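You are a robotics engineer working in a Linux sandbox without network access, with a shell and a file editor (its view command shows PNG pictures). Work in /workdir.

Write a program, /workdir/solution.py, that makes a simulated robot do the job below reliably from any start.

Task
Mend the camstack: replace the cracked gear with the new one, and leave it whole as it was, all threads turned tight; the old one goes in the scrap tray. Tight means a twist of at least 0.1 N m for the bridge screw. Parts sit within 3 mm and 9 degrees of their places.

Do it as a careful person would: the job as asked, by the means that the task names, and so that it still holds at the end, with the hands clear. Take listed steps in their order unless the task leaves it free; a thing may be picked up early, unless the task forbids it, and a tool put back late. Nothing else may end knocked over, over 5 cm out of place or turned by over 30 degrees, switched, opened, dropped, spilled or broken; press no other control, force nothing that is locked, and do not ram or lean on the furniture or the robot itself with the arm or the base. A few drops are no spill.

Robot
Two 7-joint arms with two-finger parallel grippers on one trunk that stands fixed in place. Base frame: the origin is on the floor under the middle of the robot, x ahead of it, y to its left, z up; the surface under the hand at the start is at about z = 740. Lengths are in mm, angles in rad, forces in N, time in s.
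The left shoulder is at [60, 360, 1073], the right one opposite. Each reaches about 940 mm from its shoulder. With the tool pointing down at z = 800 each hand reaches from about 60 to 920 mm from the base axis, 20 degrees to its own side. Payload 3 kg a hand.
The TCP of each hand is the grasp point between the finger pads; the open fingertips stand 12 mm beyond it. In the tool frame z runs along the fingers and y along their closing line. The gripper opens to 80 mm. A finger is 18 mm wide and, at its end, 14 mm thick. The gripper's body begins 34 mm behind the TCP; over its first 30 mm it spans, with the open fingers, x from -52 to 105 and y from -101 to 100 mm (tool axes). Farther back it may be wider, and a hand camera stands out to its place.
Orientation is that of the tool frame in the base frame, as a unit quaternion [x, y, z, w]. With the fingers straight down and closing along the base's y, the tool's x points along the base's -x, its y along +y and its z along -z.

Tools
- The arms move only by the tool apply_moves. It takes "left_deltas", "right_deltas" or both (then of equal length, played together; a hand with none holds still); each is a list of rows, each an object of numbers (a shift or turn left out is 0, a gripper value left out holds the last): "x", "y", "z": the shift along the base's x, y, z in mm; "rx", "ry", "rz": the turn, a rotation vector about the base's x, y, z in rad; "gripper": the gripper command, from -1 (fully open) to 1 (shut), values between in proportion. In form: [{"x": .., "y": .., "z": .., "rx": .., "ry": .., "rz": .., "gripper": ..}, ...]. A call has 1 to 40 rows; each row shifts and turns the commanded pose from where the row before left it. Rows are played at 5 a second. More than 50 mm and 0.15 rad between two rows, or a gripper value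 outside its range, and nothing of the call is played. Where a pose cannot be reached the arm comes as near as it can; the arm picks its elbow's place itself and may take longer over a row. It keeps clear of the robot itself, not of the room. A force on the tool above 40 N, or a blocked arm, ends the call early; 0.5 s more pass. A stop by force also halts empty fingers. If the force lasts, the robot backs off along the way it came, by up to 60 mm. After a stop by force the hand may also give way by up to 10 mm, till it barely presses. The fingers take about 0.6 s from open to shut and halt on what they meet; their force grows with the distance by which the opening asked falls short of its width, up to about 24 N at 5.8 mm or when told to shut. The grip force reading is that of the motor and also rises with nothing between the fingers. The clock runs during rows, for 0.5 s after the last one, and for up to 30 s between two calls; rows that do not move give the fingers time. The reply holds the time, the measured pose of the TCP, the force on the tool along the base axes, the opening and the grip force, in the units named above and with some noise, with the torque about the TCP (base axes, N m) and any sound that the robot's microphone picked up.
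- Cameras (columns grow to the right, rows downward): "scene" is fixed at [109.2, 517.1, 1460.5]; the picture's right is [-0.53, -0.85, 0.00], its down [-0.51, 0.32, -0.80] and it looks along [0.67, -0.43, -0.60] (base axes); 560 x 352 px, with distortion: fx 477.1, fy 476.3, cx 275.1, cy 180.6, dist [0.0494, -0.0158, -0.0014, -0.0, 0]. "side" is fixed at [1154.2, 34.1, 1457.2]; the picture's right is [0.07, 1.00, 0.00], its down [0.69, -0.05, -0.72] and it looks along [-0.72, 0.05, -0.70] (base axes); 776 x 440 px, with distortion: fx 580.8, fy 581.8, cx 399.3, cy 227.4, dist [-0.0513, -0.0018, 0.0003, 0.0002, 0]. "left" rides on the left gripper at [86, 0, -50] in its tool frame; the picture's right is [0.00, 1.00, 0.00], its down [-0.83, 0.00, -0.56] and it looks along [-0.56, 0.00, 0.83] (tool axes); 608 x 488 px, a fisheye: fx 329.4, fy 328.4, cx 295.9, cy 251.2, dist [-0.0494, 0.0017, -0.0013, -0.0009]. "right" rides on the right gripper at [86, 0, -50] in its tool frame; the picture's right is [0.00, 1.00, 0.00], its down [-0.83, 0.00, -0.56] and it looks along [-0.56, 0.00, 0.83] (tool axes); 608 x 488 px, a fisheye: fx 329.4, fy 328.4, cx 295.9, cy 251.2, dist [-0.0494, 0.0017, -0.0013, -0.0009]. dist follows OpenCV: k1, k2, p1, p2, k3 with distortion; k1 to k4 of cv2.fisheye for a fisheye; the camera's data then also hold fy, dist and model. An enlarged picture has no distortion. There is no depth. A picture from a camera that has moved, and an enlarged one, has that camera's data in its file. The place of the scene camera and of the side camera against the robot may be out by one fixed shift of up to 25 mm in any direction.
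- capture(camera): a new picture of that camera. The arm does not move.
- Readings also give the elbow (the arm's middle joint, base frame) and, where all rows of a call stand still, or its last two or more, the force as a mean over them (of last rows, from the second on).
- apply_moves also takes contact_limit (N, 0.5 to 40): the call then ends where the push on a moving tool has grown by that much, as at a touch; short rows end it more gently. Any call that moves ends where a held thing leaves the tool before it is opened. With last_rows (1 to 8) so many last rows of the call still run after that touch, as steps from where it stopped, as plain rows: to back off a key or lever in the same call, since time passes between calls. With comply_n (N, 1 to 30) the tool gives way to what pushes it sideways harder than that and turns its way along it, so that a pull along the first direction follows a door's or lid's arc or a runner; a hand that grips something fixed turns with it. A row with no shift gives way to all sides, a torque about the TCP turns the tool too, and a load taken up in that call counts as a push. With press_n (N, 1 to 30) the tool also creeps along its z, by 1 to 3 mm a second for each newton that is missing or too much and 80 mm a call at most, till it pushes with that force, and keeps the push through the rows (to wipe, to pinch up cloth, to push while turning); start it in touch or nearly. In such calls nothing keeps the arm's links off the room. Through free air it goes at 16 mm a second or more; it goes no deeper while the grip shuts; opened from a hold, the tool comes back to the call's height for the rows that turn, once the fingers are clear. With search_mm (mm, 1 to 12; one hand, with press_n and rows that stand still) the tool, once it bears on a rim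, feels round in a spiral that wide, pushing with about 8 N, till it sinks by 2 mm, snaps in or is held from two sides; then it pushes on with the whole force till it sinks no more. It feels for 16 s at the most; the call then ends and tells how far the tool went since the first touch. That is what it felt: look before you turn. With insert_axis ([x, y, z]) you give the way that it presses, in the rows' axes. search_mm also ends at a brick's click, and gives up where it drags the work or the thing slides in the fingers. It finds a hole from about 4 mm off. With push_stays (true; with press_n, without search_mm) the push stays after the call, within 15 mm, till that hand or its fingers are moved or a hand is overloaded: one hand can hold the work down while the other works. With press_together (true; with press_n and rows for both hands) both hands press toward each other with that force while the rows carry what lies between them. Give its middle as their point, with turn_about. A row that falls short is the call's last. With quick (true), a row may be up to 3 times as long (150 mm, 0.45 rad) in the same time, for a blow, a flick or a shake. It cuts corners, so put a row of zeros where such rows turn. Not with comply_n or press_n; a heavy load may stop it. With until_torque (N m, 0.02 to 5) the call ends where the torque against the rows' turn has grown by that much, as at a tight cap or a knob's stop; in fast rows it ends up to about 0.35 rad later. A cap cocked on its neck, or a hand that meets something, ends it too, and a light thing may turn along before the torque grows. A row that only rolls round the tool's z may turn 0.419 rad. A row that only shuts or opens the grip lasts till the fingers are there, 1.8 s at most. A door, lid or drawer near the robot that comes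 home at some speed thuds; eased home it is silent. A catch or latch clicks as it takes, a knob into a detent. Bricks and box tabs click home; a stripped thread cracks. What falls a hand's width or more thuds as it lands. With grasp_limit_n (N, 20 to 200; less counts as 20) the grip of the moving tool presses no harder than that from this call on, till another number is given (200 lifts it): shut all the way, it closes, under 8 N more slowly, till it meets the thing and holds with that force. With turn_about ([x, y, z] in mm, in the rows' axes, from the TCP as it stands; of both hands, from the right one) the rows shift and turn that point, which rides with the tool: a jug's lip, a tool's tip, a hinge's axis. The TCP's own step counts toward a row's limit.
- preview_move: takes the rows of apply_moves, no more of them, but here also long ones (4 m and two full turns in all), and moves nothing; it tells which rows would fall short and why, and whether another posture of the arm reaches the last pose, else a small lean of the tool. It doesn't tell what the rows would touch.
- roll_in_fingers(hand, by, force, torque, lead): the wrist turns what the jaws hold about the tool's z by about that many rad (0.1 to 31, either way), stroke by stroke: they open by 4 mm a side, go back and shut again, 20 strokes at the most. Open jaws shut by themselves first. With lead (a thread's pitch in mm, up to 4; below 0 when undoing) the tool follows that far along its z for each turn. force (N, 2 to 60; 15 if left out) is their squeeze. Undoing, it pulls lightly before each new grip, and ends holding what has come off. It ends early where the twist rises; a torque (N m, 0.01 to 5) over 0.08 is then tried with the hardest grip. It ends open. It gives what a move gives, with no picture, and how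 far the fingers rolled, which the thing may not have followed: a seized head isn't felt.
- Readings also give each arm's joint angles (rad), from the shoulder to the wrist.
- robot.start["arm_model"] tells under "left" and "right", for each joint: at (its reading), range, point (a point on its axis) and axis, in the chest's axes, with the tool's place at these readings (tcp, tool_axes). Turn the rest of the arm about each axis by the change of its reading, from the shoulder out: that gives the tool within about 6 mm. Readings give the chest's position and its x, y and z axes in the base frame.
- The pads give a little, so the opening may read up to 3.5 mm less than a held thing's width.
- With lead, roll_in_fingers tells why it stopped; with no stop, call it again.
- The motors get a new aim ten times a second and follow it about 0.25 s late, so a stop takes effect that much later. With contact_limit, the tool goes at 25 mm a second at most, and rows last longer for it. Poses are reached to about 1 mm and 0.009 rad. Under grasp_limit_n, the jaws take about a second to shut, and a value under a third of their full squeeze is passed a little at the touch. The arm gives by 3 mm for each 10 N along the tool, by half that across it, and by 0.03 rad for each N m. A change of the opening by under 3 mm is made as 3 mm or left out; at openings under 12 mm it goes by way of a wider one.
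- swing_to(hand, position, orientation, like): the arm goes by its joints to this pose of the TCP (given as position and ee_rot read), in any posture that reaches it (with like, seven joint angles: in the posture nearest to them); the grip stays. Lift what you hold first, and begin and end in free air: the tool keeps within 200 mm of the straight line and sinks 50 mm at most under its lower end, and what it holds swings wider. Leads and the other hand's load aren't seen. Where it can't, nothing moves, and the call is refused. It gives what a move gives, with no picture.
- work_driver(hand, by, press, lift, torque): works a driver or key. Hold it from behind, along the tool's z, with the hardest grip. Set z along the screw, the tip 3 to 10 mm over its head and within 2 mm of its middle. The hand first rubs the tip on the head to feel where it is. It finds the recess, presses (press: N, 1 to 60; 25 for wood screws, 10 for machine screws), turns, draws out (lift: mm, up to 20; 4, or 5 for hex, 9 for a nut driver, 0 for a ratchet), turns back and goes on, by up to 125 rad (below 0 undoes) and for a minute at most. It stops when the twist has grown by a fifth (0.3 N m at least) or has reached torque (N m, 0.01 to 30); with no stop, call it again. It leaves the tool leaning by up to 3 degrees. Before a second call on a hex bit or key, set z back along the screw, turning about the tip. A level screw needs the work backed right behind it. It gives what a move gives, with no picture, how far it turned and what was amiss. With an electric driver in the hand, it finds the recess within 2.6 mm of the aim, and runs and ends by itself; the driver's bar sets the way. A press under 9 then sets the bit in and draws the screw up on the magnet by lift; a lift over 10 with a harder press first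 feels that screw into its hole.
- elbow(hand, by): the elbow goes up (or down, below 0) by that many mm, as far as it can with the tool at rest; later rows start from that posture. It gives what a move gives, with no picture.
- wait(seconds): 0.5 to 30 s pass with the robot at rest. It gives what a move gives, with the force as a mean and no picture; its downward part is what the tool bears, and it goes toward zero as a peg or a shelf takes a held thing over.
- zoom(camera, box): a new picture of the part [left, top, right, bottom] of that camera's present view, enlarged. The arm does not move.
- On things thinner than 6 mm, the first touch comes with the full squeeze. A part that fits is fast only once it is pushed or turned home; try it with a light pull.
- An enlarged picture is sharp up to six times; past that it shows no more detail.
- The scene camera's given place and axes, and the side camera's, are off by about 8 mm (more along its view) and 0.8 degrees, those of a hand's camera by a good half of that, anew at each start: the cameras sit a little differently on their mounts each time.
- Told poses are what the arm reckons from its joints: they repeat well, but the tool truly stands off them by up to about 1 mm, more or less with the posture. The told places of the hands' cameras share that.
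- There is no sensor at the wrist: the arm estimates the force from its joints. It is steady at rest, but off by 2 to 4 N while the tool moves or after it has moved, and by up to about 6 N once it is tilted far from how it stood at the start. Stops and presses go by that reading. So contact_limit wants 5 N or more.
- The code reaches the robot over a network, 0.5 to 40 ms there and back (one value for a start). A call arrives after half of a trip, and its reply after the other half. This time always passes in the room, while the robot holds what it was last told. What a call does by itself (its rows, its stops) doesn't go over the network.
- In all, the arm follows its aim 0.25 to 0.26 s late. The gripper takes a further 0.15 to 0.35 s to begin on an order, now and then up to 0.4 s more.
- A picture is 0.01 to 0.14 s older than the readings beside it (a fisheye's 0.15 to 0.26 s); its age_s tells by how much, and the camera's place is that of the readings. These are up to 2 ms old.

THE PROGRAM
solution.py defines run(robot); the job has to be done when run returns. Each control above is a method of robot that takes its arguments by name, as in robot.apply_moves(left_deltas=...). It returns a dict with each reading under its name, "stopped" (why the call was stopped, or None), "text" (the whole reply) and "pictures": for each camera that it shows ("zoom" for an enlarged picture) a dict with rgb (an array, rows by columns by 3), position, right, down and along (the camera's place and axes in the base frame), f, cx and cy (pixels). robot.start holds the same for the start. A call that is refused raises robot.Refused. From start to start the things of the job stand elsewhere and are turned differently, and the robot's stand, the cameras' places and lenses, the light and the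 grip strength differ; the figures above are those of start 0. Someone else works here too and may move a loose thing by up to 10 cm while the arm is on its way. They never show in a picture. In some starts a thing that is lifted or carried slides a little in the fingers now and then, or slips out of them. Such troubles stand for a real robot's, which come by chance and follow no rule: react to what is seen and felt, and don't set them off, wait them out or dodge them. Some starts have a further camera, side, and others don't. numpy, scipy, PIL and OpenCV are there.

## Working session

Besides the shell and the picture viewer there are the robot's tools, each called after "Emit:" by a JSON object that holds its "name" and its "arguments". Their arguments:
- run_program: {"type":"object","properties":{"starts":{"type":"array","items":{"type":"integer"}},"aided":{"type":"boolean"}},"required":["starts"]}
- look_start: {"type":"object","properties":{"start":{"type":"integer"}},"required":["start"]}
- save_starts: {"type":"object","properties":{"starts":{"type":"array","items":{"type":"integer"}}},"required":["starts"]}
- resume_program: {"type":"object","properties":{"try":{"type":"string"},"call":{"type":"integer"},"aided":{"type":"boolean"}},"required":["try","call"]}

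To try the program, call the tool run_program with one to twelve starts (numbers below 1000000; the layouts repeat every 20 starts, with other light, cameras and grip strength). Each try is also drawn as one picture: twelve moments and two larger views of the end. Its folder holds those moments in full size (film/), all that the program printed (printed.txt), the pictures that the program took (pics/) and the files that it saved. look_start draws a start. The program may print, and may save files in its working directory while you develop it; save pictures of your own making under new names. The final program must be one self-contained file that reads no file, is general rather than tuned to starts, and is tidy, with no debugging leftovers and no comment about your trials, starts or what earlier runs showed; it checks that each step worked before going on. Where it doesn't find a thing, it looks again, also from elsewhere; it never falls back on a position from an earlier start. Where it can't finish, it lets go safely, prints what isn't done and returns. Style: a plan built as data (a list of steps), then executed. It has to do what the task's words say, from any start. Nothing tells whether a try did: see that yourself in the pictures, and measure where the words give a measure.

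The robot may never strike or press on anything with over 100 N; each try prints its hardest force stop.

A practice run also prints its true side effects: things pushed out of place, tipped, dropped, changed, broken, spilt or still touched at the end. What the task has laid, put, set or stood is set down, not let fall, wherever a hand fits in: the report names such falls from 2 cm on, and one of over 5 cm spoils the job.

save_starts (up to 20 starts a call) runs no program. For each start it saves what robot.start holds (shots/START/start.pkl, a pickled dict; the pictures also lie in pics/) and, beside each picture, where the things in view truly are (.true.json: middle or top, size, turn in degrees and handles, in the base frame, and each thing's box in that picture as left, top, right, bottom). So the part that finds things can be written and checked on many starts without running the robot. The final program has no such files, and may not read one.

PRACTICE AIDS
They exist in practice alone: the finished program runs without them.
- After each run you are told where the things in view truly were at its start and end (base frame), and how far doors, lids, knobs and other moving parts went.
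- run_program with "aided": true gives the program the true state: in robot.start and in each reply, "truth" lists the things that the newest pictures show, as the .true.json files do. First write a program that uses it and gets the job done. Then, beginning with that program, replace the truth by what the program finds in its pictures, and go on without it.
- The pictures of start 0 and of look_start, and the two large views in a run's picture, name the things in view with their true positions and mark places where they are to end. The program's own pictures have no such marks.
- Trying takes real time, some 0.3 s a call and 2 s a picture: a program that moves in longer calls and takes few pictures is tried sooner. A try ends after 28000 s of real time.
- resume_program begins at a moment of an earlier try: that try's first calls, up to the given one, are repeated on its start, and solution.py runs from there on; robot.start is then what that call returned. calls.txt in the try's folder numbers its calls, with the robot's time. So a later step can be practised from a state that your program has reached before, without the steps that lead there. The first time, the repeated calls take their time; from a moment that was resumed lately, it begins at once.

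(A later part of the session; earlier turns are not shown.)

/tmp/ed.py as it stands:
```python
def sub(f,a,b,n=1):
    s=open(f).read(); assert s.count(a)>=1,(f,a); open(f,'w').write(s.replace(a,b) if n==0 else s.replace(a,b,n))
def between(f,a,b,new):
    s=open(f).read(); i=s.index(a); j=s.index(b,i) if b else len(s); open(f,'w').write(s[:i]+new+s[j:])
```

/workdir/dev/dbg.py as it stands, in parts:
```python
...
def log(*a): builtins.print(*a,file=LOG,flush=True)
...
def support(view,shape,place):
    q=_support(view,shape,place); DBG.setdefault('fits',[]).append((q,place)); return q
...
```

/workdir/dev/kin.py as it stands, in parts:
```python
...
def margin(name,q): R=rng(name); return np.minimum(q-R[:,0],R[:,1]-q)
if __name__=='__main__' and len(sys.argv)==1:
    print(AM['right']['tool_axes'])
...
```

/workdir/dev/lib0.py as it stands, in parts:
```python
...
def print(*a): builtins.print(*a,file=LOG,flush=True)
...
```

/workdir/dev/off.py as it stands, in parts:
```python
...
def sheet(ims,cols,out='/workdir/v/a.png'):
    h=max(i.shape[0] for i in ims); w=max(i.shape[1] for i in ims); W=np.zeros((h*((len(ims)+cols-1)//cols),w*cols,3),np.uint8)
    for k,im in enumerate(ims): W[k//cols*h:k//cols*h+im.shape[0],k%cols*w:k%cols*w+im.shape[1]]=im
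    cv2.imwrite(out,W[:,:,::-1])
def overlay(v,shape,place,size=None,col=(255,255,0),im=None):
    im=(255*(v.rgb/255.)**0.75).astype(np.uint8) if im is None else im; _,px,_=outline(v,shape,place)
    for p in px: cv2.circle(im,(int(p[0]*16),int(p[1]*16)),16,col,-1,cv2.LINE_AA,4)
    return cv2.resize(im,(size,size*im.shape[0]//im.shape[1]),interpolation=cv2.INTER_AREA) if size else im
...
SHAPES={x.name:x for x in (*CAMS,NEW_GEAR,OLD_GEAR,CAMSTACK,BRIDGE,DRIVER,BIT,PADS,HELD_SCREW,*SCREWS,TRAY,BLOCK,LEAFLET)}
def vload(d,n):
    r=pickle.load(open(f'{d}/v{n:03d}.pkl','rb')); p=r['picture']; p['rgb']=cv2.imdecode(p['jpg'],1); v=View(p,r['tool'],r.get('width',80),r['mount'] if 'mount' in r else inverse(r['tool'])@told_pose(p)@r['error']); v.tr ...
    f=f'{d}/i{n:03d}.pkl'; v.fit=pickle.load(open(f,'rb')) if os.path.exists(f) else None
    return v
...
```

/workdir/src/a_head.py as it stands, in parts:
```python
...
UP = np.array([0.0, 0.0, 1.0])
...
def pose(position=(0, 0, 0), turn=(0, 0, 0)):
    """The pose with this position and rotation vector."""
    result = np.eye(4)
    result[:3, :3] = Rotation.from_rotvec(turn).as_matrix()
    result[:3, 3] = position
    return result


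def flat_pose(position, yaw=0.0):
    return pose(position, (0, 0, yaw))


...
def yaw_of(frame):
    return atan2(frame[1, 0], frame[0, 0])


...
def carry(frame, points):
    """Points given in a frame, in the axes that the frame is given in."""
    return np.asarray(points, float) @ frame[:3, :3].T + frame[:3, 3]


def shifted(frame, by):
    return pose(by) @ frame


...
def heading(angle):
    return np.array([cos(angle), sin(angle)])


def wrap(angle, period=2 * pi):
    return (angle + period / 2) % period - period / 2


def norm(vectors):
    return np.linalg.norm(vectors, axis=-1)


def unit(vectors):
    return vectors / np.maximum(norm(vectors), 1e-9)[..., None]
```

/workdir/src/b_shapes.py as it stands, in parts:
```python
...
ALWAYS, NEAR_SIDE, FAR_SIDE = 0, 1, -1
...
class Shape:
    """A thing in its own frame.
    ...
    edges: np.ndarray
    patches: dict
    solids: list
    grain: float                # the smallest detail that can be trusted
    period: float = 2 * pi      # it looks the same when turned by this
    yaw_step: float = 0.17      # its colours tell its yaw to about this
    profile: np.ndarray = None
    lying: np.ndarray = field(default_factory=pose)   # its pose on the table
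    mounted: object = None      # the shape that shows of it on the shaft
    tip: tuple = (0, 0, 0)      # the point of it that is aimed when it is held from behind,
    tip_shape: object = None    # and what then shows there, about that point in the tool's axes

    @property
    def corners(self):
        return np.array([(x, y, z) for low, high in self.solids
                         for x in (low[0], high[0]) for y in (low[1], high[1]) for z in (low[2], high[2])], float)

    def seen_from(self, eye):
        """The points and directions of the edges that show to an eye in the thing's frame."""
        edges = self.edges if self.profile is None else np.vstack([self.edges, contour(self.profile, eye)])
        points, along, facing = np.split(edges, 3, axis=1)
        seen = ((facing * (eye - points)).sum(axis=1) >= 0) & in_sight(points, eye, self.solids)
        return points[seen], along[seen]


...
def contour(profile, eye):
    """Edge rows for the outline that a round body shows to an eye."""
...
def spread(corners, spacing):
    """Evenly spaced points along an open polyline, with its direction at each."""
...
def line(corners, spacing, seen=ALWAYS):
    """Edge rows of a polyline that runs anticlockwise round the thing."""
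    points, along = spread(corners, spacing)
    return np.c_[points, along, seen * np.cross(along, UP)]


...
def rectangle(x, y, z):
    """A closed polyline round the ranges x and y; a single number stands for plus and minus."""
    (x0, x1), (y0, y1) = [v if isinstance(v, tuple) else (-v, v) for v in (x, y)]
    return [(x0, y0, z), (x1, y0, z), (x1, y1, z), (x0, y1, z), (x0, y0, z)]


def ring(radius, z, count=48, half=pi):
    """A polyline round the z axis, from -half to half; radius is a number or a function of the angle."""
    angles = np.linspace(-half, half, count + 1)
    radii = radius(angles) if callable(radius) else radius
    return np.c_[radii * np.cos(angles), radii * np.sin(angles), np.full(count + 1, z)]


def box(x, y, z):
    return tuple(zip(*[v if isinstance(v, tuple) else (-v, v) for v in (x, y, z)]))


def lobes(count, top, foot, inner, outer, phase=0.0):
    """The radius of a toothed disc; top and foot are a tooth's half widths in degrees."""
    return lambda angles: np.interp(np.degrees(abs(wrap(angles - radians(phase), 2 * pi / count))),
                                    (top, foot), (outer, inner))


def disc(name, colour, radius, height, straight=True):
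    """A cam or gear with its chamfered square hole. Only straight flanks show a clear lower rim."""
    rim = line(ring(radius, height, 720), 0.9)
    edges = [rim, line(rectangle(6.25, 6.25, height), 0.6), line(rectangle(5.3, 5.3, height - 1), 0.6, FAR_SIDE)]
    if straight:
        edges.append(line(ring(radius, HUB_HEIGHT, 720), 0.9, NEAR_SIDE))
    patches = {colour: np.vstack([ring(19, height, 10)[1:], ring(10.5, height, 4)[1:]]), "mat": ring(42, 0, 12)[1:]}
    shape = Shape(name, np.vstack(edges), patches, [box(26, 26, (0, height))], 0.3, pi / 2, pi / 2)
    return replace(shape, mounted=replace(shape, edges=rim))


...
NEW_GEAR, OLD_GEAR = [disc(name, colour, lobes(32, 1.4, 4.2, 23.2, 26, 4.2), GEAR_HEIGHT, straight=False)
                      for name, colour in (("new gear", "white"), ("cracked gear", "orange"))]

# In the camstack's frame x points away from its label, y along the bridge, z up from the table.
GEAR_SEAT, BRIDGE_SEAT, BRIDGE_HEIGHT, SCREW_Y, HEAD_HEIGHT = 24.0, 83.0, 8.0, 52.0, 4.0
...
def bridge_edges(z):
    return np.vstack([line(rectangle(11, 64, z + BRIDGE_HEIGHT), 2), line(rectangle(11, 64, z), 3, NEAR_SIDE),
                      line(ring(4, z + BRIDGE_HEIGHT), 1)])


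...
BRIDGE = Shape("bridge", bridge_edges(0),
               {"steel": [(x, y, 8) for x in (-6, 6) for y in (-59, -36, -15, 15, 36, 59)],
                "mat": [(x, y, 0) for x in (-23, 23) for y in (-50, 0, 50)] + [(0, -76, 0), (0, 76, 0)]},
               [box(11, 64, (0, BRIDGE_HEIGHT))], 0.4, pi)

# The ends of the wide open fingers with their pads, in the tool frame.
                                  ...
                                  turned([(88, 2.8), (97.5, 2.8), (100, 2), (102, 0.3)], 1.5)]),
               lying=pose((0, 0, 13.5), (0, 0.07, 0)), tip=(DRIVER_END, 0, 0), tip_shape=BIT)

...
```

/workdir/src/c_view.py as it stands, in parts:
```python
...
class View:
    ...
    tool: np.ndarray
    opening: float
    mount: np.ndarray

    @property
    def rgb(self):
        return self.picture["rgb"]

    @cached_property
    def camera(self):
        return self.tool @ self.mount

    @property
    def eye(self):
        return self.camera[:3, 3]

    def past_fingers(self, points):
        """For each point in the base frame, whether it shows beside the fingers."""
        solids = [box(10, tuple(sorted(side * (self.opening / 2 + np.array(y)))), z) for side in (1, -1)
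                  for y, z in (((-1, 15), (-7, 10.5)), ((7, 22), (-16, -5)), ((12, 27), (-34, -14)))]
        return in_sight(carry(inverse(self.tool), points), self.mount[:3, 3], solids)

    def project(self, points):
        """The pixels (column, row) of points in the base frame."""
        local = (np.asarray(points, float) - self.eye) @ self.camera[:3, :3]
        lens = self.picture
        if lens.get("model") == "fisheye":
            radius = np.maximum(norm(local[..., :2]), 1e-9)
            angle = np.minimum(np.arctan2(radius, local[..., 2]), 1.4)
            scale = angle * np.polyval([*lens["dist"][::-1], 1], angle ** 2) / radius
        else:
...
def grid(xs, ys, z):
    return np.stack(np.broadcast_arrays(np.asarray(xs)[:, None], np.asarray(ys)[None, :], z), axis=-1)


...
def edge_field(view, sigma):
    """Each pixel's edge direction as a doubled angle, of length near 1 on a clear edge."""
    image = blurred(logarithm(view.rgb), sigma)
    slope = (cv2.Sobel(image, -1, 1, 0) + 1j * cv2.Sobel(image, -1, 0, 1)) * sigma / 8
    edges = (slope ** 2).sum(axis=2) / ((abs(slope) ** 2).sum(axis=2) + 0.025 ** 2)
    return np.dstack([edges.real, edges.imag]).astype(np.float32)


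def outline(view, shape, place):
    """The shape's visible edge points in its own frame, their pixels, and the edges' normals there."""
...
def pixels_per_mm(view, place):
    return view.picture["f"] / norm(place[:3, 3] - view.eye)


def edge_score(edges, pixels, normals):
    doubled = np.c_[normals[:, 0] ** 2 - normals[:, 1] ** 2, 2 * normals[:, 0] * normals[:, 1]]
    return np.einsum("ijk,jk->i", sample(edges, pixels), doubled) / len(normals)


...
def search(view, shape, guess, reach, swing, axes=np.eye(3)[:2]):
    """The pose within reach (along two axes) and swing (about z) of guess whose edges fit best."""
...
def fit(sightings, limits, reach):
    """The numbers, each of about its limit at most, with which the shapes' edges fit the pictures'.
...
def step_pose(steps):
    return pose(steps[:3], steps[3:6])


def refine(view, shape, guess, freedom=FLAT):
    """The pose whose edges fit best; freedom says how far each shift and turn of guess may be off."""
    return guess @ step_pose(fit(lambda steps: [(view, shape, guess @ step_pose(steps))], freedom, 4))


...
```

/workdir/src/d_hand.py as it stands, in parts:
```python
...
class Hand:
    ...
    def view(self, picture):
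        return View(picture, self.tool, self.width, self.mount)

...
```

View /workdir/v/a.png

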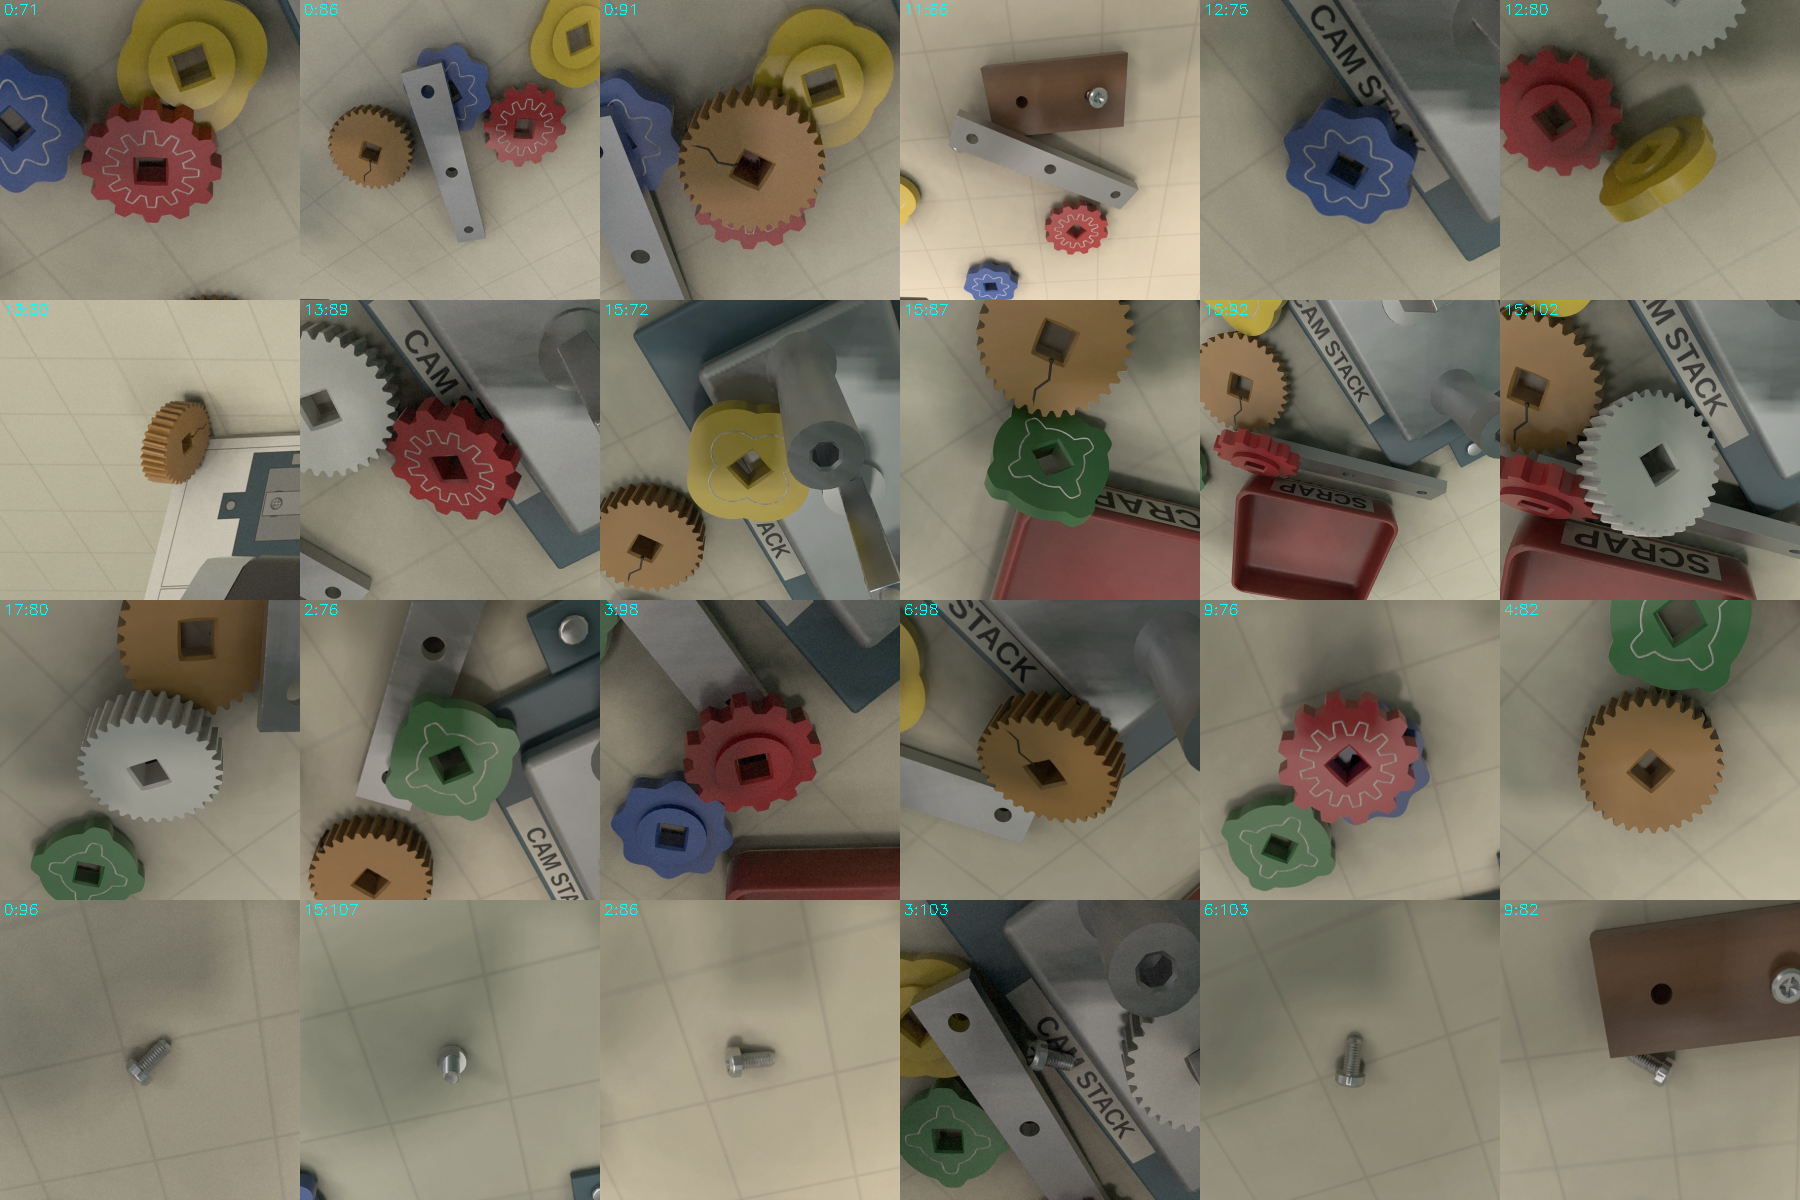

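```bash
cd /workdir; cp /tmp/drops.txt dev/drops031.txt; cp -r src dev/src_030; cat > /tmp/hub.py <<'E'
exec(open('/workdir/dev/off.py').read())
ims=[]
for s,n,name,c,yaw in [(0,61,'yellow cam',(596,135),-101),(3,83,'blue cam',(545,-25),126),(12,60,'red cam',(544,106),-92),(0,76,'green cam',(597,208),87)]:
    v=vload(f'runs/031_start{s}',n); sh=SHAPES[name]
    g=flat_pose((*c,737),radians(yaw)); p=refine(v,sh.mounted,search(v,sh.mounted,g,4,0.8))
    top=p@pose((0,0,3))
    rs=np.arange(11,17,0.1); sc=[support(v,Shape('h',line(ring(r,11),0.5),{},[],0.2),top) for r in rs]
    print(name,p[:3,3],support(v,sh.mounted,p),rs[np.argmax(sc)],max(sc))
    hs=np.arange(4.5,7.5,0.05); sc=np.array([support(v,Shape('h',line(rectangle(r,r,11),0.5),{},[],0.1),top) for r in hs]); print('  hole',hs[sc>0.8*sc.max()],sc.max())
    ims.append(overlay(v,Shape('h',np.vstack([line(ring(14,11),1),line(rectangle(6.25,6.25,11),1)]),{},[],0.2),top,450))
# helix
for s,n,name in [(17,80,'new gear'),(4,82,'cracked gear'),(4,83,'cracked gear'),(6,98,'cracked gear')]:
    v=vload(f'runs/031_start{s}',n); ims.append(cv2.resize((255*(v.rgb/255.)**0.75).astype(np.uint8)[v.rgb.shape[0]//5:-v.rgb.shape[0]//5,v.rgb.shape[1]//5:-v.rgb.shape[1]//5],(450,450)))
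print(v.rgb.shape,pixels_per_mm(v,pose((624,-56,757))))
sheet(ims,4)
import re
for d in sorted(glob.glob('runs/030_start*'))[:6]:
    for l in open(d+'/log.txt'):
        m=re.match(r'\s+v(\d+) l inspect new gear (\S+) OK \(\S+ \S+ 7[34]',l)
        if m:
            v=vload(d,int(m[1])); p=v.fit['place']; res=[]
            tw=np.radians(np.arange(-25,25.1,1))
            for t in tw:
                E=[]
                for k in range(32):
                    for o in (-1.4,1.4):
                        z=np.linspace(1,13,7); a=radians(4.2+o+11.25*k)+t*(14-z)/14
                        P=np.c_[26*np.cos(a),26*np.sin(a),z]; E.append(np.c_[P,unit(np.gradient(P,axis=0)),np.cos(a),np.sin(a),0*a])
                res.append(support(v,Shape('h',np.vstack(E),{},[],0.2),p))
            print(d,m[1],m[2],'twist',np.degrees(tw[np.argmax(res)]),round(max(res),2))
E
python3 /tmp/hub.py
```

```text
yellow cam [596.26 134.82 737.  ] 0.9304562483432031 13.99999999999999 0.7956389684681544
  hole [5.15 5.2  5.25 5.3  5.35 5.4  5.45 5.5  6.1  6.15 6.2  6.25 6.3  6.35 6.4  6.45 6.5  6.55 6.6  6.65 6.7 ] 0.8887111860564085
blue cam [544.74 -25.58 737.  ] 0.9098055002927532 13.99999999999999 0.7190078954131884
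  hole [6.15 6.2  6.25 6.3  6.35 6.4  6.45 6.5  6.55 6.6  6.65 6.7  6.75] 0.9333265544945998
red cam [543.18 104.62 737.  ] 0.8644847407451743 13.99999999999999 0.6377808524258051
  hole [5.95 6.   6.05 6.1  6.15 6.2  6.25 6.3  6.35 6.4  6.45 6.5  6.55 6.6  6.65 6.7  6.75 6.8 ] 0.9385808508636837
green cam [597.68 208.21 737.  ] 0.880362795567307 13.99999999999999 0.7393044442509901
  hole [6.05 6.1  6.15 6.2  6.25 6.3  6.35 6.4  6.45 6.5  6.55 6.6  6.65 6.7  6.75] 0.9288955853210883
(608, 608, 3) 5.590156115315704
runs/030_start20 013 0.81 twist -5.0 0.81
runs/030_start20 059 0.84 twist -5.0 0.87
runs/030_start29 013 0.86 twist -5.0 0.84
runs/030_start29 056 0.83 twist -5.0 0.86
runs/030_start40 013 0.84 twist -5.0 0.81
runs/030_start40 059 0.84 twist -5.0 0.83
runs/030_start41 013 0.84 twist -5.0 0.81
runs/030_start41 058 0.86 twist -5.0 0.81
runs/030_start42 013 0.86 twist -5.0 0.76
runs/030_start42 059 0.84 twist -5.0 0.77
runs/030_start43 013 0.83 twist -5.0 0.81
runs/030_start43 058 0.81 twist -5.0 0.87
```

View /workdir/v/a.png

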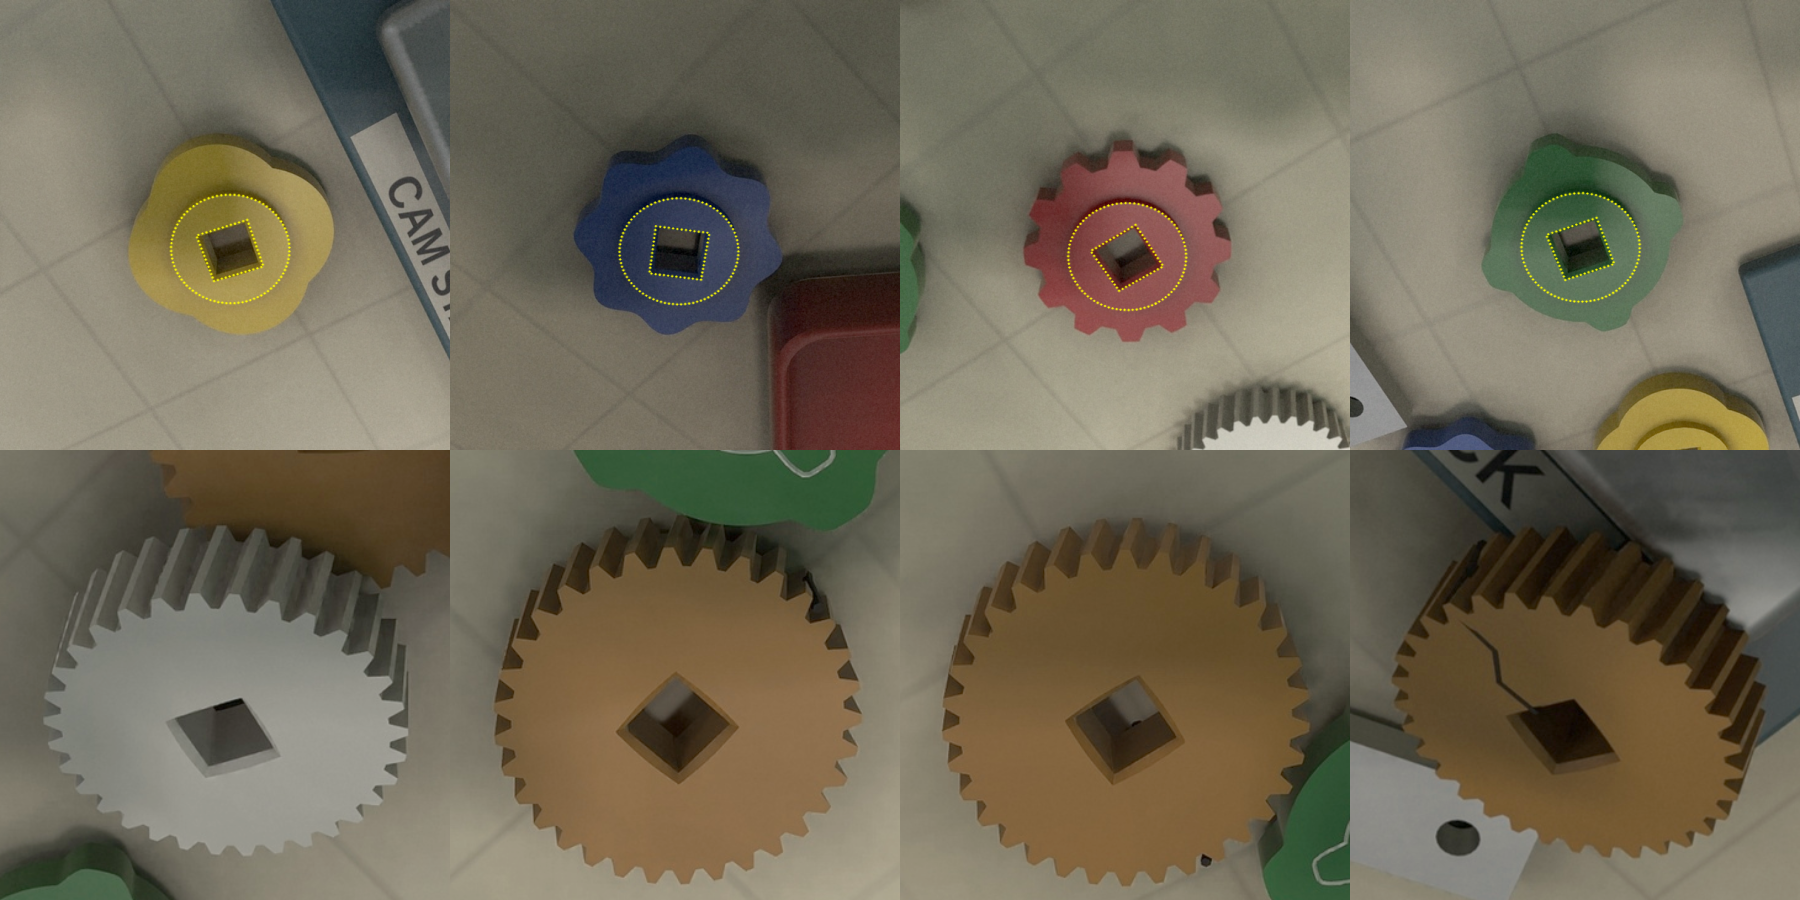

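```bash
cd /workdir && cat dev/ed.py && cat > /tmp/ph.py <<'E'
exec(open('/workdir/dev/off.py').read())
# phase of teeth against the hole, flipped old gear vs upright
def ph(v,g):
    rim=OLD_GEAR.mounted; p=refine(v,rim,search(v,rim,g,4,0.1),(5,5,5,.1,.1,.3))
    hole=Shape('h',np.vstack([line(rectangle(6.25,6.25,14),0.4),line(rectangle(5.3,5.3,13),0.4,FAR_SIDE)]),{},[],0.15)
    q=refine(v,hole,search(v,hole,p,0.6,0.8),(0.3,0.3,0.3,0,0,.3))
    return round(np.degrees(wrap(yaw_of(p)+radians(4.2)-yaw_of(q),2*pi/32)),2),round(support(v,rim,p),2),round(support(v,hole,q),2)
for n in (81,82,83): print('flipped',ph(vload('runs/031_start4',n),flat_pose((415,99,740))))
for n in (91,92,93): print('upright',ph(vload('runs/031_start11',n),flat_pose((556,-75,744))))
for n in (90,91,92): print('upright',ph(vload('runs/031_start0',n),flat_pose((564,128,751))))
E
python3 /tmp/ph.py
```

```text
def sub(f,a,b,n=1):
    s=open(f).read(); assert s.count(a)>=1,(f,a); open(f,'w').write(s.replace(a,b) if n==0 else s.replace(a,b,n))
def between(f,a,b,new):
    s=open(f).read(); i=s.index(a); j=s.index(b,i) if b else len(s); open(f,'w').write(s[:i]+new+s[j:])Traceback (most recent call last):
  File "/tmp/ph.py", line 8, in <module>
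    for n in (81,82,83): print('flipped',ph(vload('runs/031_start4',n),flat_pose((415,99,740))))
                                         ~~^^^^^^^^^^^^^^^^^^^^^^^^^^^^^^^^^^^^^^^^^^^^^^^^^^^^
  File "/tmp/ph.py", line 6, in ph
    q=refine(v,hole,search(v,hole,p,0.6,0.8),(0.3,0.3,0.3,0,0,.3))
                    ~~~~~~^^^^^^^^^^^^^^^^^^
  File "/workdir/src/c_view.py", line 140, in search
    count = ceil(swing * abs(shape.corners[:, :2]).max() / cell / 1.3)
                             ~~~~~~~~~~~~~^^^^^^^
IndexError: too many indices for array: array is 1-dimensional, but 2 were indexed
```

```bash
cd /workdir && sed -i 's/{},\[\],0.15)/{},[box(26,26,(0,14))],0.15)/' /tmp/ph.py && python3 /tmp/ph.py
```

```text
flipped (np.float64(0.8), 0.53, 0.92)
flipped (np.float64(0.99), 0.79, 0.91)
flipped (np.float64(0.91), 0.76, 0.89)
upright (np.float64(2.4), 0.76, 0.88)
upright (np.float64(3.69), 0.86, 0.86)
upright (np.float64(3.31), 0.89, 0.88)
upright (np.float64(3.99), 0.73, 0.88)
upright (np.float64(3.95), 0.74, 0.87)
upright (np.float64(3.93), 0.73, 0.68)
```

```bash
cd /workdir && cat > /tmp/e1.py <<'E'
exec(open('/workdir/dev/ed.py').read())
f='src/b_shapes.py'
sub(f,'''    mounted: object = None      # the shape that shows of it on the shaft
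''','''    mounted: object = None      # the shape that shows of it on the shaft
    below: np.ndarray = None    # the edges that show from underneath
    tumbles: list = ()          # the turns about its middle with which it may come to rest after a fall
''')
sub(f,'''    def seen_from(self, eye):
        """The points and directions of the edges that show to an eye in the thing's frame."""
        edges = self.edges if self.profile is None else np.vstack([self.edges, contour(self.profile, eye)])
''','''    @cached_property
    def middle(self):
        return (self.corners.min(axis=0) + self.corners.max(axis=0)) / 2

    @cached_property
    def flip(self):
        """The pose in its own frame in which it lies upside down."""
        return pose(2 * self.middle, (pi, 0, 0))

    def seen_from(self, eye):
        """The points and directions of the edges that show to an eye in the thing's frame."""
        edges = self.edges if self.below is None or eye[2] > self.middle[2] else self.below
        if self.profile is not None:
            edges = np.vstack([edges, contour(self.profile, eye)])
''')
sub(f,'''    @property
    def corners(self):''','''    @cached_property
    def corners(self):''')
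between(f,'def disc(name','# In the camstack','''def rotated(rows, frame):
    """Edge rows carried into another frame."""
    return (rows.reshape(-1, 3) @ frame[:3, :3].T).reshape(-1, 9) + np.r_[frame[:3, 3], np.zeros(6)]


def tilts(count, steepest):
    """Turns about level axes that spread a thing's z axis evenly round the upright."""
    angles = np.arccos(np.linspace(1, cos(steepest), count))
    return [pose(turn=(*angle * heading(2.4 * number), 0)) for number, angle in enumerate(angles)]


def rim(radius, z, seen=ALWAYS):
    return line(ring(radius, z, 720), 0.9, seen)


def disc(name, colour, height, upper, lower):
    """A cam or gear with its chamfered square hole; upper and lower are edge rows with that face up."""
    hole = [line(rectangle(6.25, 6.25, height), 0.6), line(rectangle(5.3, 5.3, height - 1), 0.6, FAR_SIDE)]
    patches = {colour: np.vstack([ring(19, height, 10)[1:], ring(10.5, height, 4)[1:]]), "mat": ring(42, 0, 12)[1:]}
    solids = [box(x, y, (0, height)) for x, y in ((26, 11), (20, 20), (11, 26))]
    shape = Shape(name, np.vstack(upper + hole), patches, solids, 0.3, pi / 2, pi / 2)
    return replace(shape, mounted=replace(shape, edges=upper[0]), below=rotated(np.vstack(lower + hole), shape.flip),
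                   tumbles=[tilt @ pose(turn=(turn, 0, 0)) for tilt in tilts(100, pi / 2) for turn in (0, pi)])


def cam(name, colour, radius):
    """A cam has a round hub on its lower face."""
    lower = [rim(radius, CAM_HEIGHT - HUB_HEIGHT), rim(radius, 0, NEAR_SIDE), line(ring(14, CAM_HEIGHT), 0.6)]
    return disc(name, colour, CAM_HEIGHT, [rim(radius, CAM_HEIGHT), rim(radius, HUB_HEIGHT, NEAR_SIDE)], lower)


def gear(name, colour):
    """A gear's teeth slant, so they stand differently to the hole on its two faces."""
    points, along = spread([(26, 0, GEAR_HEIGHT), (26, -2.3, 0)], 3)
    crest = np.c_[points, along, unit(points * (1, 0, 0))]
    faces = [[rim(lobes(32, 1.4, 4.2, 23.2, 26, phase), GEAR_HEIGHT),
              *[rotated(crest, flat_pose((0, 0, 0), radians(phase + side + 11.25 * tooth)))
                for tooth in range(32) for side in (-1.4, 1.4)]] for phase in (4.2, 0.8)]
    return disc(name, colour, GEAR_HEIGHT, *faces)


CAM_HEIGHT, GEAR_HEIGHT, HUB_HEIGHT = 11.0, 14.0, 3.0
CAMS = [cam("blue cam", "blue", lambda a: 23.2 + 1.8 * np.cos(8 * a)),
        cam("green cam", "green", lobes(4, 6.5, 17.5, 21.4, 25)),
        cam("yellow cam", "yellow", lambda a: 21.4 + 3.6 * abs(np.cos(2 * a))),
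        cam("red cam", "red", lobes(12, 4.9, 10.1, 21.4, 25))]
NEW_GEAR, OLD_GEAR = gear("new gear", "white"), gear("cracked gear", "orange")

''')
sub(f,'''               [box(11, 64, (0, BRIDGE_HEIGHT))], 0.4, pi)
''','''               [box(11, 64, (0, BRIDGE_HEIGHT))], 0.4, pi, below=rotated(bridge_edges(0), pose(UP * 8, (pi, 0, 0))),
               tumbles=[pose(turn=(pitch, 0, 0)) @ pose(turn=(0, roll, 0))
                        for pitch in np.radians(range(-40, 41, 8)) for roll in np.radians(range(-75, 91, 15))])
''')
sub(f,'''               lying=pose((0, 0, 13.5), (0, 0.07, 0)), tip=''','''               tumbles=[pose(turn=(0, pitch, 0)) for pitch in np.radians(range(-24, 29, 4))],
               lying=pose((0, 0, 13.5), (0, 0.07, 0)), tip=''')
E
python3 /tmp/e1.py && cat > dev/tumble.py <<'E'
exec(open('/workdir/dev/off.py').read())
import re,time
def cases():
    for l in open('/workdir/dev/drops031.txt'):
        m=re.match(r'(\d+) ([a-z ]+) (\d+) (\d+) \[(.*?)\] (\S+) (\S+) rel',l)
        if m and 'screw' not in m[2] and int(m[4])-int(m[3])==3: yield int(m[1]),SHAPES[m[2]],int(m[3]),np.array(m[5].split(','),float),float(m[6]),float(m[7])
def coarse(view,shape,guesses,reach,swing,cell,npts=130):
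    scale=pixels_per_mm(view,guesses[0]); edges=edge_field(view,max(1.2,0.6*cell*scale))
    steps=np.arange(-ceil(reach/cell),ceil(reach/cell)+1)*cell
    shifts=grid(steps,steps,0)[...,:2].reshape(-1,2); shifts=shifts[norm(shifts)<=reach]; axes=view.camera[:3,:2].T
    count=ceil(swing*abs(shape.corners[:,:2]).max()/cell/1.3); out=[]
    for guess in guesses:
        best=(-1,guess); J=view.project(guess[:3,3]+axes)-view.project(guess[:3,3]); ps=(shifts@J).astype(np.float32)[:,None]
        for yaw in np.linspace(-swing,swing,2*count+1):
            place=guess@flat_pose((0,0,0),yaw); _,px,nr=outline(view,shape,place); k=max(1,len(px)//npts)
            sc=edge_score(edges,px[::k].astype(np.float32)+ps,nr[::k])
            if sc.max()>best[0]: best=(sc.max(),shifted(place,shifts[sc.argmax()]@axes))
        out.append(best)
    return sorted(out,key=lambda b:-b[0])
FREE=(20,20,20,.3,.3,.3)
def examine(views,shape,rough,cell=1.4,K=4,verbose=False):
    guesses=[rough@t@pose(-shape.middle) for t in shape.tumbles]; res=[]
    for a,b in (views,views[::-1]):
        for sc,g in coarse(a,shape,guesses,20,min(1.5*shape.yaw_step,shape.period/2),cell)[:K]:
            g=g@step_pose(fit(lambda s:[(a,shape,g@step_pose(s))],FREE,7)); s1=support(a,shape,g)
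            ray=unit(g[:3,3]-a.eye); g=search(b,shape,g,15,0,np.array([ray,0*ray]))
            g=g@step_pose(fit(lambda s:[(v,shape,g@step_pose(s)) for v in views],FREE,5))
            res.append((np.mean([support(v,shape,g) for v in views]),g,sc,s1))
    return res
if __name__=='__main__':
    part=int(sys.argv[1]); rng=np.random.default_rng(0)
    for i,(s,shape,n,c,yaw,tilt) in enumerate(cases()):
        off=rng.uniform(-9,9,2); dy=rng.uniform(-.12,.12)
        if i%2!=part or (tilt<3 and c[2]<749 and i%3): continue
        t=time.time(); views=[vload(f'/workdir/runs/031_start{s}',n+k) for k in (2,3)]
        rough=flat_pose((*(c[:2]+off),752),radians(yaw+90)+dy if shape is BRIDGE else 0)
        res=examine(views,shape,rough); q,g,sc,s1=max(res,key=lambda r:r[0])
        e=carry(g,shape.middle)-c; tl=np.degrees(np.arccos(g[2,2])); 
        ok=norm(e)<3 and (abs(tl-tilt)<4 or shape is BRIDGE and abs(180-tl-tilt)<4)
        print('ok ' if ok else 'BAD',s,shape.name,n,'z',c[2],'tilt',tilt,'| %.2f tilt %.0f'%(q,tl),e.round(1),' '.join('%.2f/%.2f/%.2f'%(r[2],r[3],r[0]) for r in res),'%.0fs'%(time.time()-t),flush=True)
E
export OMP_NUM_THREADS=1 OPENBLAS_NUM_THREADS=1; (timeout 560 python3 dev/tumble.py 0 > /tmp/t0.txt 2>&1 &  timeout 560 python3 dev/tumble.py 1 > /tmp/t1.txt 2>&1; wait); cat /tmp/t0.txt /tmp/t1.txt
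```

```text
ok  0 yellow cam 59 z 746.0 tilt 180.0 | 0.74 tilt 179 [0.3 0.4 0.5] 0.84/0.73/0.70 0.78/0.87/0.73 0.77/0.58/0.55 0.76/0.67/0.49 0.91/0.87/0.74 0.90/0.76/0.69 0.88/0.35/0.22 0.88/0.76/0.69 32s
ok  0 red cam 69 z 748.0 tilt 13.0 | 0.72 tilt 13 [-0.   0.1  1.1] 0.62/0.82/0.72 0.51/0.23/0.17 0.50/0.11/0.10 0.48/0.82/0.72 0.59/0.76/0.72 0.59/0.76/0.72 0.57/0.76/0.72 0.57/0.76/0.72 32s
ok  0 cracked gear 89 z 758.0 tilt 0.0 | 0.59 tilt 1 [0.  0.1 1. ] 0.42/0.78/0.58 0.42/0.78/0.59 0.41/0.74/0.58 0.38/0.75/0.58 0.51/0.70/0.59 0.51/0.69/0.58 0.43/0.22/0.15 0.41/0.25/0.14 37s
ok  11 cracked gear 90 z 751.0 tilt 0.0 | 0.45 tilt 0 [0.4 0.6 0.5] 0.52/0.19/0.12 0.51/0.17/0.12 0.46/0.19/0.16 0.46/0.21/0.11 0.54/0.80/0.45 0.49/0.20/0.13 0.49/-0.03/-0.06 0.48/-0.04/-0.01 34s
ok  12 blue cam 73 z 750.0 tilt 18.0 | 0.80 tilt 18 [-0.2 -0.1  0.9] 0.76/0.85/0.80 0.67/0.86/0.80 0.63/0.09/0.08 0.61/0.22/0.13 0.74/0.81/0.80 0.73/0.82/0.80 0.71/0.82/0.80 0.71/0.81/0.80 35s
ok  12 cracked gear 83 z 747.0 tilt 0.0 | 0.67 tilt 0 [0.4 0.  2.2] 0.43/0.75/0.67 0.42/0.74/0.67 0.42/0.02/0.03 0.41/0.10/0.09 0.50/0.73/0.67 0.41/0.74/0.67 0.39/0.26/0.19 0.38/0.74/0.67 39s
ok  13 red cam 87 z 753.0 tilt 26.0 | 0.77 tilt 26 [ 0.5 -0.4  0.2] 0.54/0.10/0.10 0.52/0.15/0.07 0.51/0.17/0.11 0.50/0.82/0.77 0.70/0.05/0.08 0.65/0.78/0.77 0.64/0.08/0.11 0.63/0.16/0.13 42s
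ok  13 bridge 98 z 754.0 tilt 171.0 | 0.78 tilt 9 [-0.  -1.4 -0.9] 0.82/0.86/0.77 0.81/0.82/0.77 0.78/0.83/0.78 0.78/0.78/0.78 0.80/0.84/0.78 0.78/0.79/0.78 0.73/0.74/0.49 0.70/0.79/0.78 22s
BAD 15 red cam 75 z 753.0 tilt 180.0 | 0.68 tilt 179 [-0.7 -0.7  3.7] 0.62/0.19/0.10 0.61/0.29/0.16 0.59/0.43/0.22 0.59/0.37/0.20 0.70/0.81/0.68 0.69/0.81/0.68 0.63/0.24/0.17 0.62/0.70/0.54 36s
ok  15 green cam 85 z 760.0 tilt 60.0 | 0.68 tilt 59 [-0.6 -0.8  1.9] 0.71/0.78/0.68 0.68/0.78/0.68 0.65/0.47/0.36 0.64/0.54/0.33 0.69/0.32/0.18 0.69/0.25/0.18 0.63/0.20/0.14 0.62/0.34/0.22 40s
ok  15 blue cam 95 z 750.0 tilt 17.0 | 0.85 tilt 18 [ 0.5 -0.8  2.1] 0.73/0.91/0.85 0.71/0.91/0.84 0.64/0.91/0.85 0.59/0.91/0.85 0.92/0.91/0.85 0.89/0.91/0.85 0.88/0.91/0.85 0.87/0.91/0.84 46s
ok  17 green cam 57 z 746.0 tilt 0.0 | 0.84 tilt 1 [0.1 0.3 0.8] 0.77/0.87/0.84 0.75/0.87/0.84 0.74/0.87/0.84 0.72/0.04/0.08 0.72/0.87/0.84 0.70/0.87/0.84 0.69/0.87/0.84 0.68/0.52/0.84 37s
ok  17 bridge 73 z 756.0 tilt 175.0 | 0.81 tilt 5 [ 0.3 -0.   0.3] 0.79/0.86/0.81 0.79/0.86/0.81 0.75/0.86/0.81 0.75/0.87/0.79 0.80/0.86/0.81 0.78/0.86/0.81 0.74/0.86/0.81 0.73/0.67/0.46 19s
ok  2 green cam 74 z 754.0 tilt 0.0 | 0.63 tilt 1 [0.3 0.2 0.5] 0.81/0.90/0.63 0.77/0.90/0.63 0.70/0.90/0.63 0.69/0.90/0.63 0.81/0.82/0.61 0.75/0.82/0.61 0.72/0.57/0.38 0.69/0.52/0.38 34s
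ok  3 yellow cam 76 z 750.0 tilt 170.0 | 0.72 tilt 171 [-0.1  0.3  1.2] 0.76/0.85/0.72 0.76/0.73/0.66 0.74/0.85/0.72 0.74/0.85/0.72 0.89/0.47/0.29 0.84/0.71/0.37 0.83/0.77/0.72 0.82/0.68/0.66 39s
ok  3 red cam 86 z 746.0 tilt 0.0 | 0.72 tilt 0 [0.4 0.1 0.3] 0.50/0.81/0.71 0.47/0.33/0.23 0.47/0.81/0.71 0.46/0.81/0.71 0.58/0.76/0.71 0.52/0.76/0.72 0.51/0.01/0.08 0.50/0.76/0.71 33s
ok  0 green cam 74 z 746.0 tilt 180.0 | 0.80 tilt 179 [0.7 0.6 0.1] 0.73/0.51/0.47 0.71/0.56/0.65 0.70/0.52/0.48 0.69/0.53/0.52 0.87/0.84/0.80 0.84/0.84/0.80 0.84/0.69/0.66 0.82/0.84/0.80 33s
ok  0 bridge 84 z 751.0 tilt 174.0 | 0.83 tilt 7 [-0.6 -0.3  1.1] 0.85/0.90/0.83 0.80/0.85/0.83 0.80/0.92/0.83 0.78/0.85/0.83 0.76/0.79/0.83 0.76/0.83/0.83 0.73/0.65/0.52 0.73/0.64/0.46 19s
ok  11 bridge 64 z 751.0 tilt 10.0 | 0.82 tilt 10 [-0.   0.6  0.7] 0.79/0.77/0.44 0.77/0.84/0.82 0.75/0.84/0.82 0.71/0.84/0.82 0.78/0.80/0.82 0.78/0.83/0.82 0.74/0.79/0.82 0.73/0.79/0.82 20s
ok  11 cracked gear 74 z 747.0 tilt 0.0 | 0.76 tilt 0 [ 0.2  0.4 -0.3] 0.44/0.26/0.16 0.43/0.29/0.16 0.41/0.17/0.09 0.39/0.17/0.11 0.53/0.74/0.76 0.50/0.73/0.74 0.43/0.74/0.76 0.41/0.73/0.74 36s
ok  11 blue cam 85 z 748.0 tilt 9.0 | 0.84 tilt 9 [-0.5  0.8  0.3] 0.76/0.92/0.84 0.71/0.92/0.84 0.68/0.63/0.84 0.64/0.58/0.49 0.84/0.88/0.84 0.79/0.70/0.60 0.77/0.71/0.65 0.77/0.69/0.57 37s
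ok  12 red cam 58 z 745.0 tilt 180.0 | 0.73 tilt 179 [-0.5 -0.7  1.9] 0.60/0.81/0.73 0.58/0.81/0.73 0.53/0.81/0.73 0.50/0.81/0.73 0.58/0.76/0.73 0.56/0.76/0.73 0.56/0.76/0.73 0.54/0.63/0.59 36s
ok  12 new gear 68 z 747.0 tilt 0.0 | 0.79 tilt 0 [-0.5 -0.2  0.9] 0.49/0.60/0.79 0.47/0.84/0.79 0.41/0.82/0.78 0.37/0.82/0.78 0.58/0.80/0.79 0.53/0.73/0.72 0.47/0.07/0.06 0.46/0.08/0.06 42s
BAD 12 yellow cam 78 z 762.0 tilt 90.0 | 0.38 tilt 84 [ 2.8 -2.8  3.6] 0.65/0.40/0.26 0.64/0.46/0.27 0.62/0.35/0.26 0.61/0.27/0.20 0.78/0.56/0.38 0.70/0.45/0.33 0.55/0.36/0.26 0.53/0.16/0.13 41s
ok  13 yellow cam 69 z 746.0 tilt 0.0 | 0.85 tilt 1 [-0.1 -0.5  0.1] 0.85/0.92/0.85 0.77/0.61/0.60 0.77/0.92/0.85 0.76/0.61/0.60 0.85/0.85/0.85 0.85/0.85/0.85 0.80/0.85/0.85 0.76/0.54/0.47 37s
ok  13 yellow cam 92 z 746.0 tilt 180.0 | 0.66 tilt 179 [0.4 0.8 0.5] 0.81/0.68/0.57 0.80/0.74/0.59 0.79/0.74/0.59 0.78/0.90/0.65 0.87/0.75/0.59 0.87/0.75/0.60 0.81/0.89/0.66 0.81/0.53/0.53 41s
BAD 15 cracked gear 60 z 747.0 tilt 0.0 | 0.11 tilt 123 [  6.1 -11.3   9.5] 0.52/0.00/0.04 0.50/0.04/0.05 0.50/0.01/0.03 0.48/0.03/0.04 0.47/0.02/0.01 0.47/0.17/0.11 0.47/0.03/0.00 0.46/0.14/0.08 41s
ok  15 yellow cam 70 z 766.0 tilt 0.0 | 0.75 tilt 2 [-0.2 -0.7  1.6] 0.63/0.73/0.75 0.58/0.73/0.75 0.57/0.73/0.75 0.55/0.48/0.38 0.76/0.36/0.30 0.74/0.90/0.75 0.74/0.48/0.28 0.72/0.46/0.30 41s
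ok  15 bridge 90 z 750.0 tilt 138.0 | 0.63 tilt 43 [-0.1 -1.1  2.6] 0.86/0.85/0.48 0.80/0.83/0.41 0.67/0.80/0.51 0.66/0.66/0.63 0.65/0.59/0.39 0.61/0.58/0.41 0.60/0.62/0.63 0.59/0.45/0.26 21s
BAD 15 new gear 100 z 763.0 tilt 135.0 | 0.52 tilt 135 [-0.8 -0.6  3.2] 0.49/0.60/0.31 0.48/0.59/0.29 0.45/0.69/0.52 0.45/0.04/0.01 0.64/-0.28/-0.12 0.61/-0.26/0.21 0.51/0.26/0.23 0.49/0.26/0.23 33s
ok  17 blue cam 62 z 745.0 tilt 180.0 | 0.83 tilt 179 [ 0.4 -0.4  2.1] 0.73/0.60/0.60 0.70/0.88/0.83 0.70/0.37/0.38 0.70/0.72/0.40 0.83/0.78/0.73 0.81/0.78/0.73 0.81/0.91/0.83 0.81/0.91/0.83 42s
ok  17 new gear 78 z 755.0 tilt 19.0 | 0.67 tilt 19 [0.7 0.1 1.1] 0.44/0.04/0.04 0.43/0.02/0.02 0.42/0.07/0.03 0.41/0.07/0.04 0.53/0.84/0.66 0.47/0.86/0.67 0.44/0.25/0.19 0.43/0.85/0.67 34s
```

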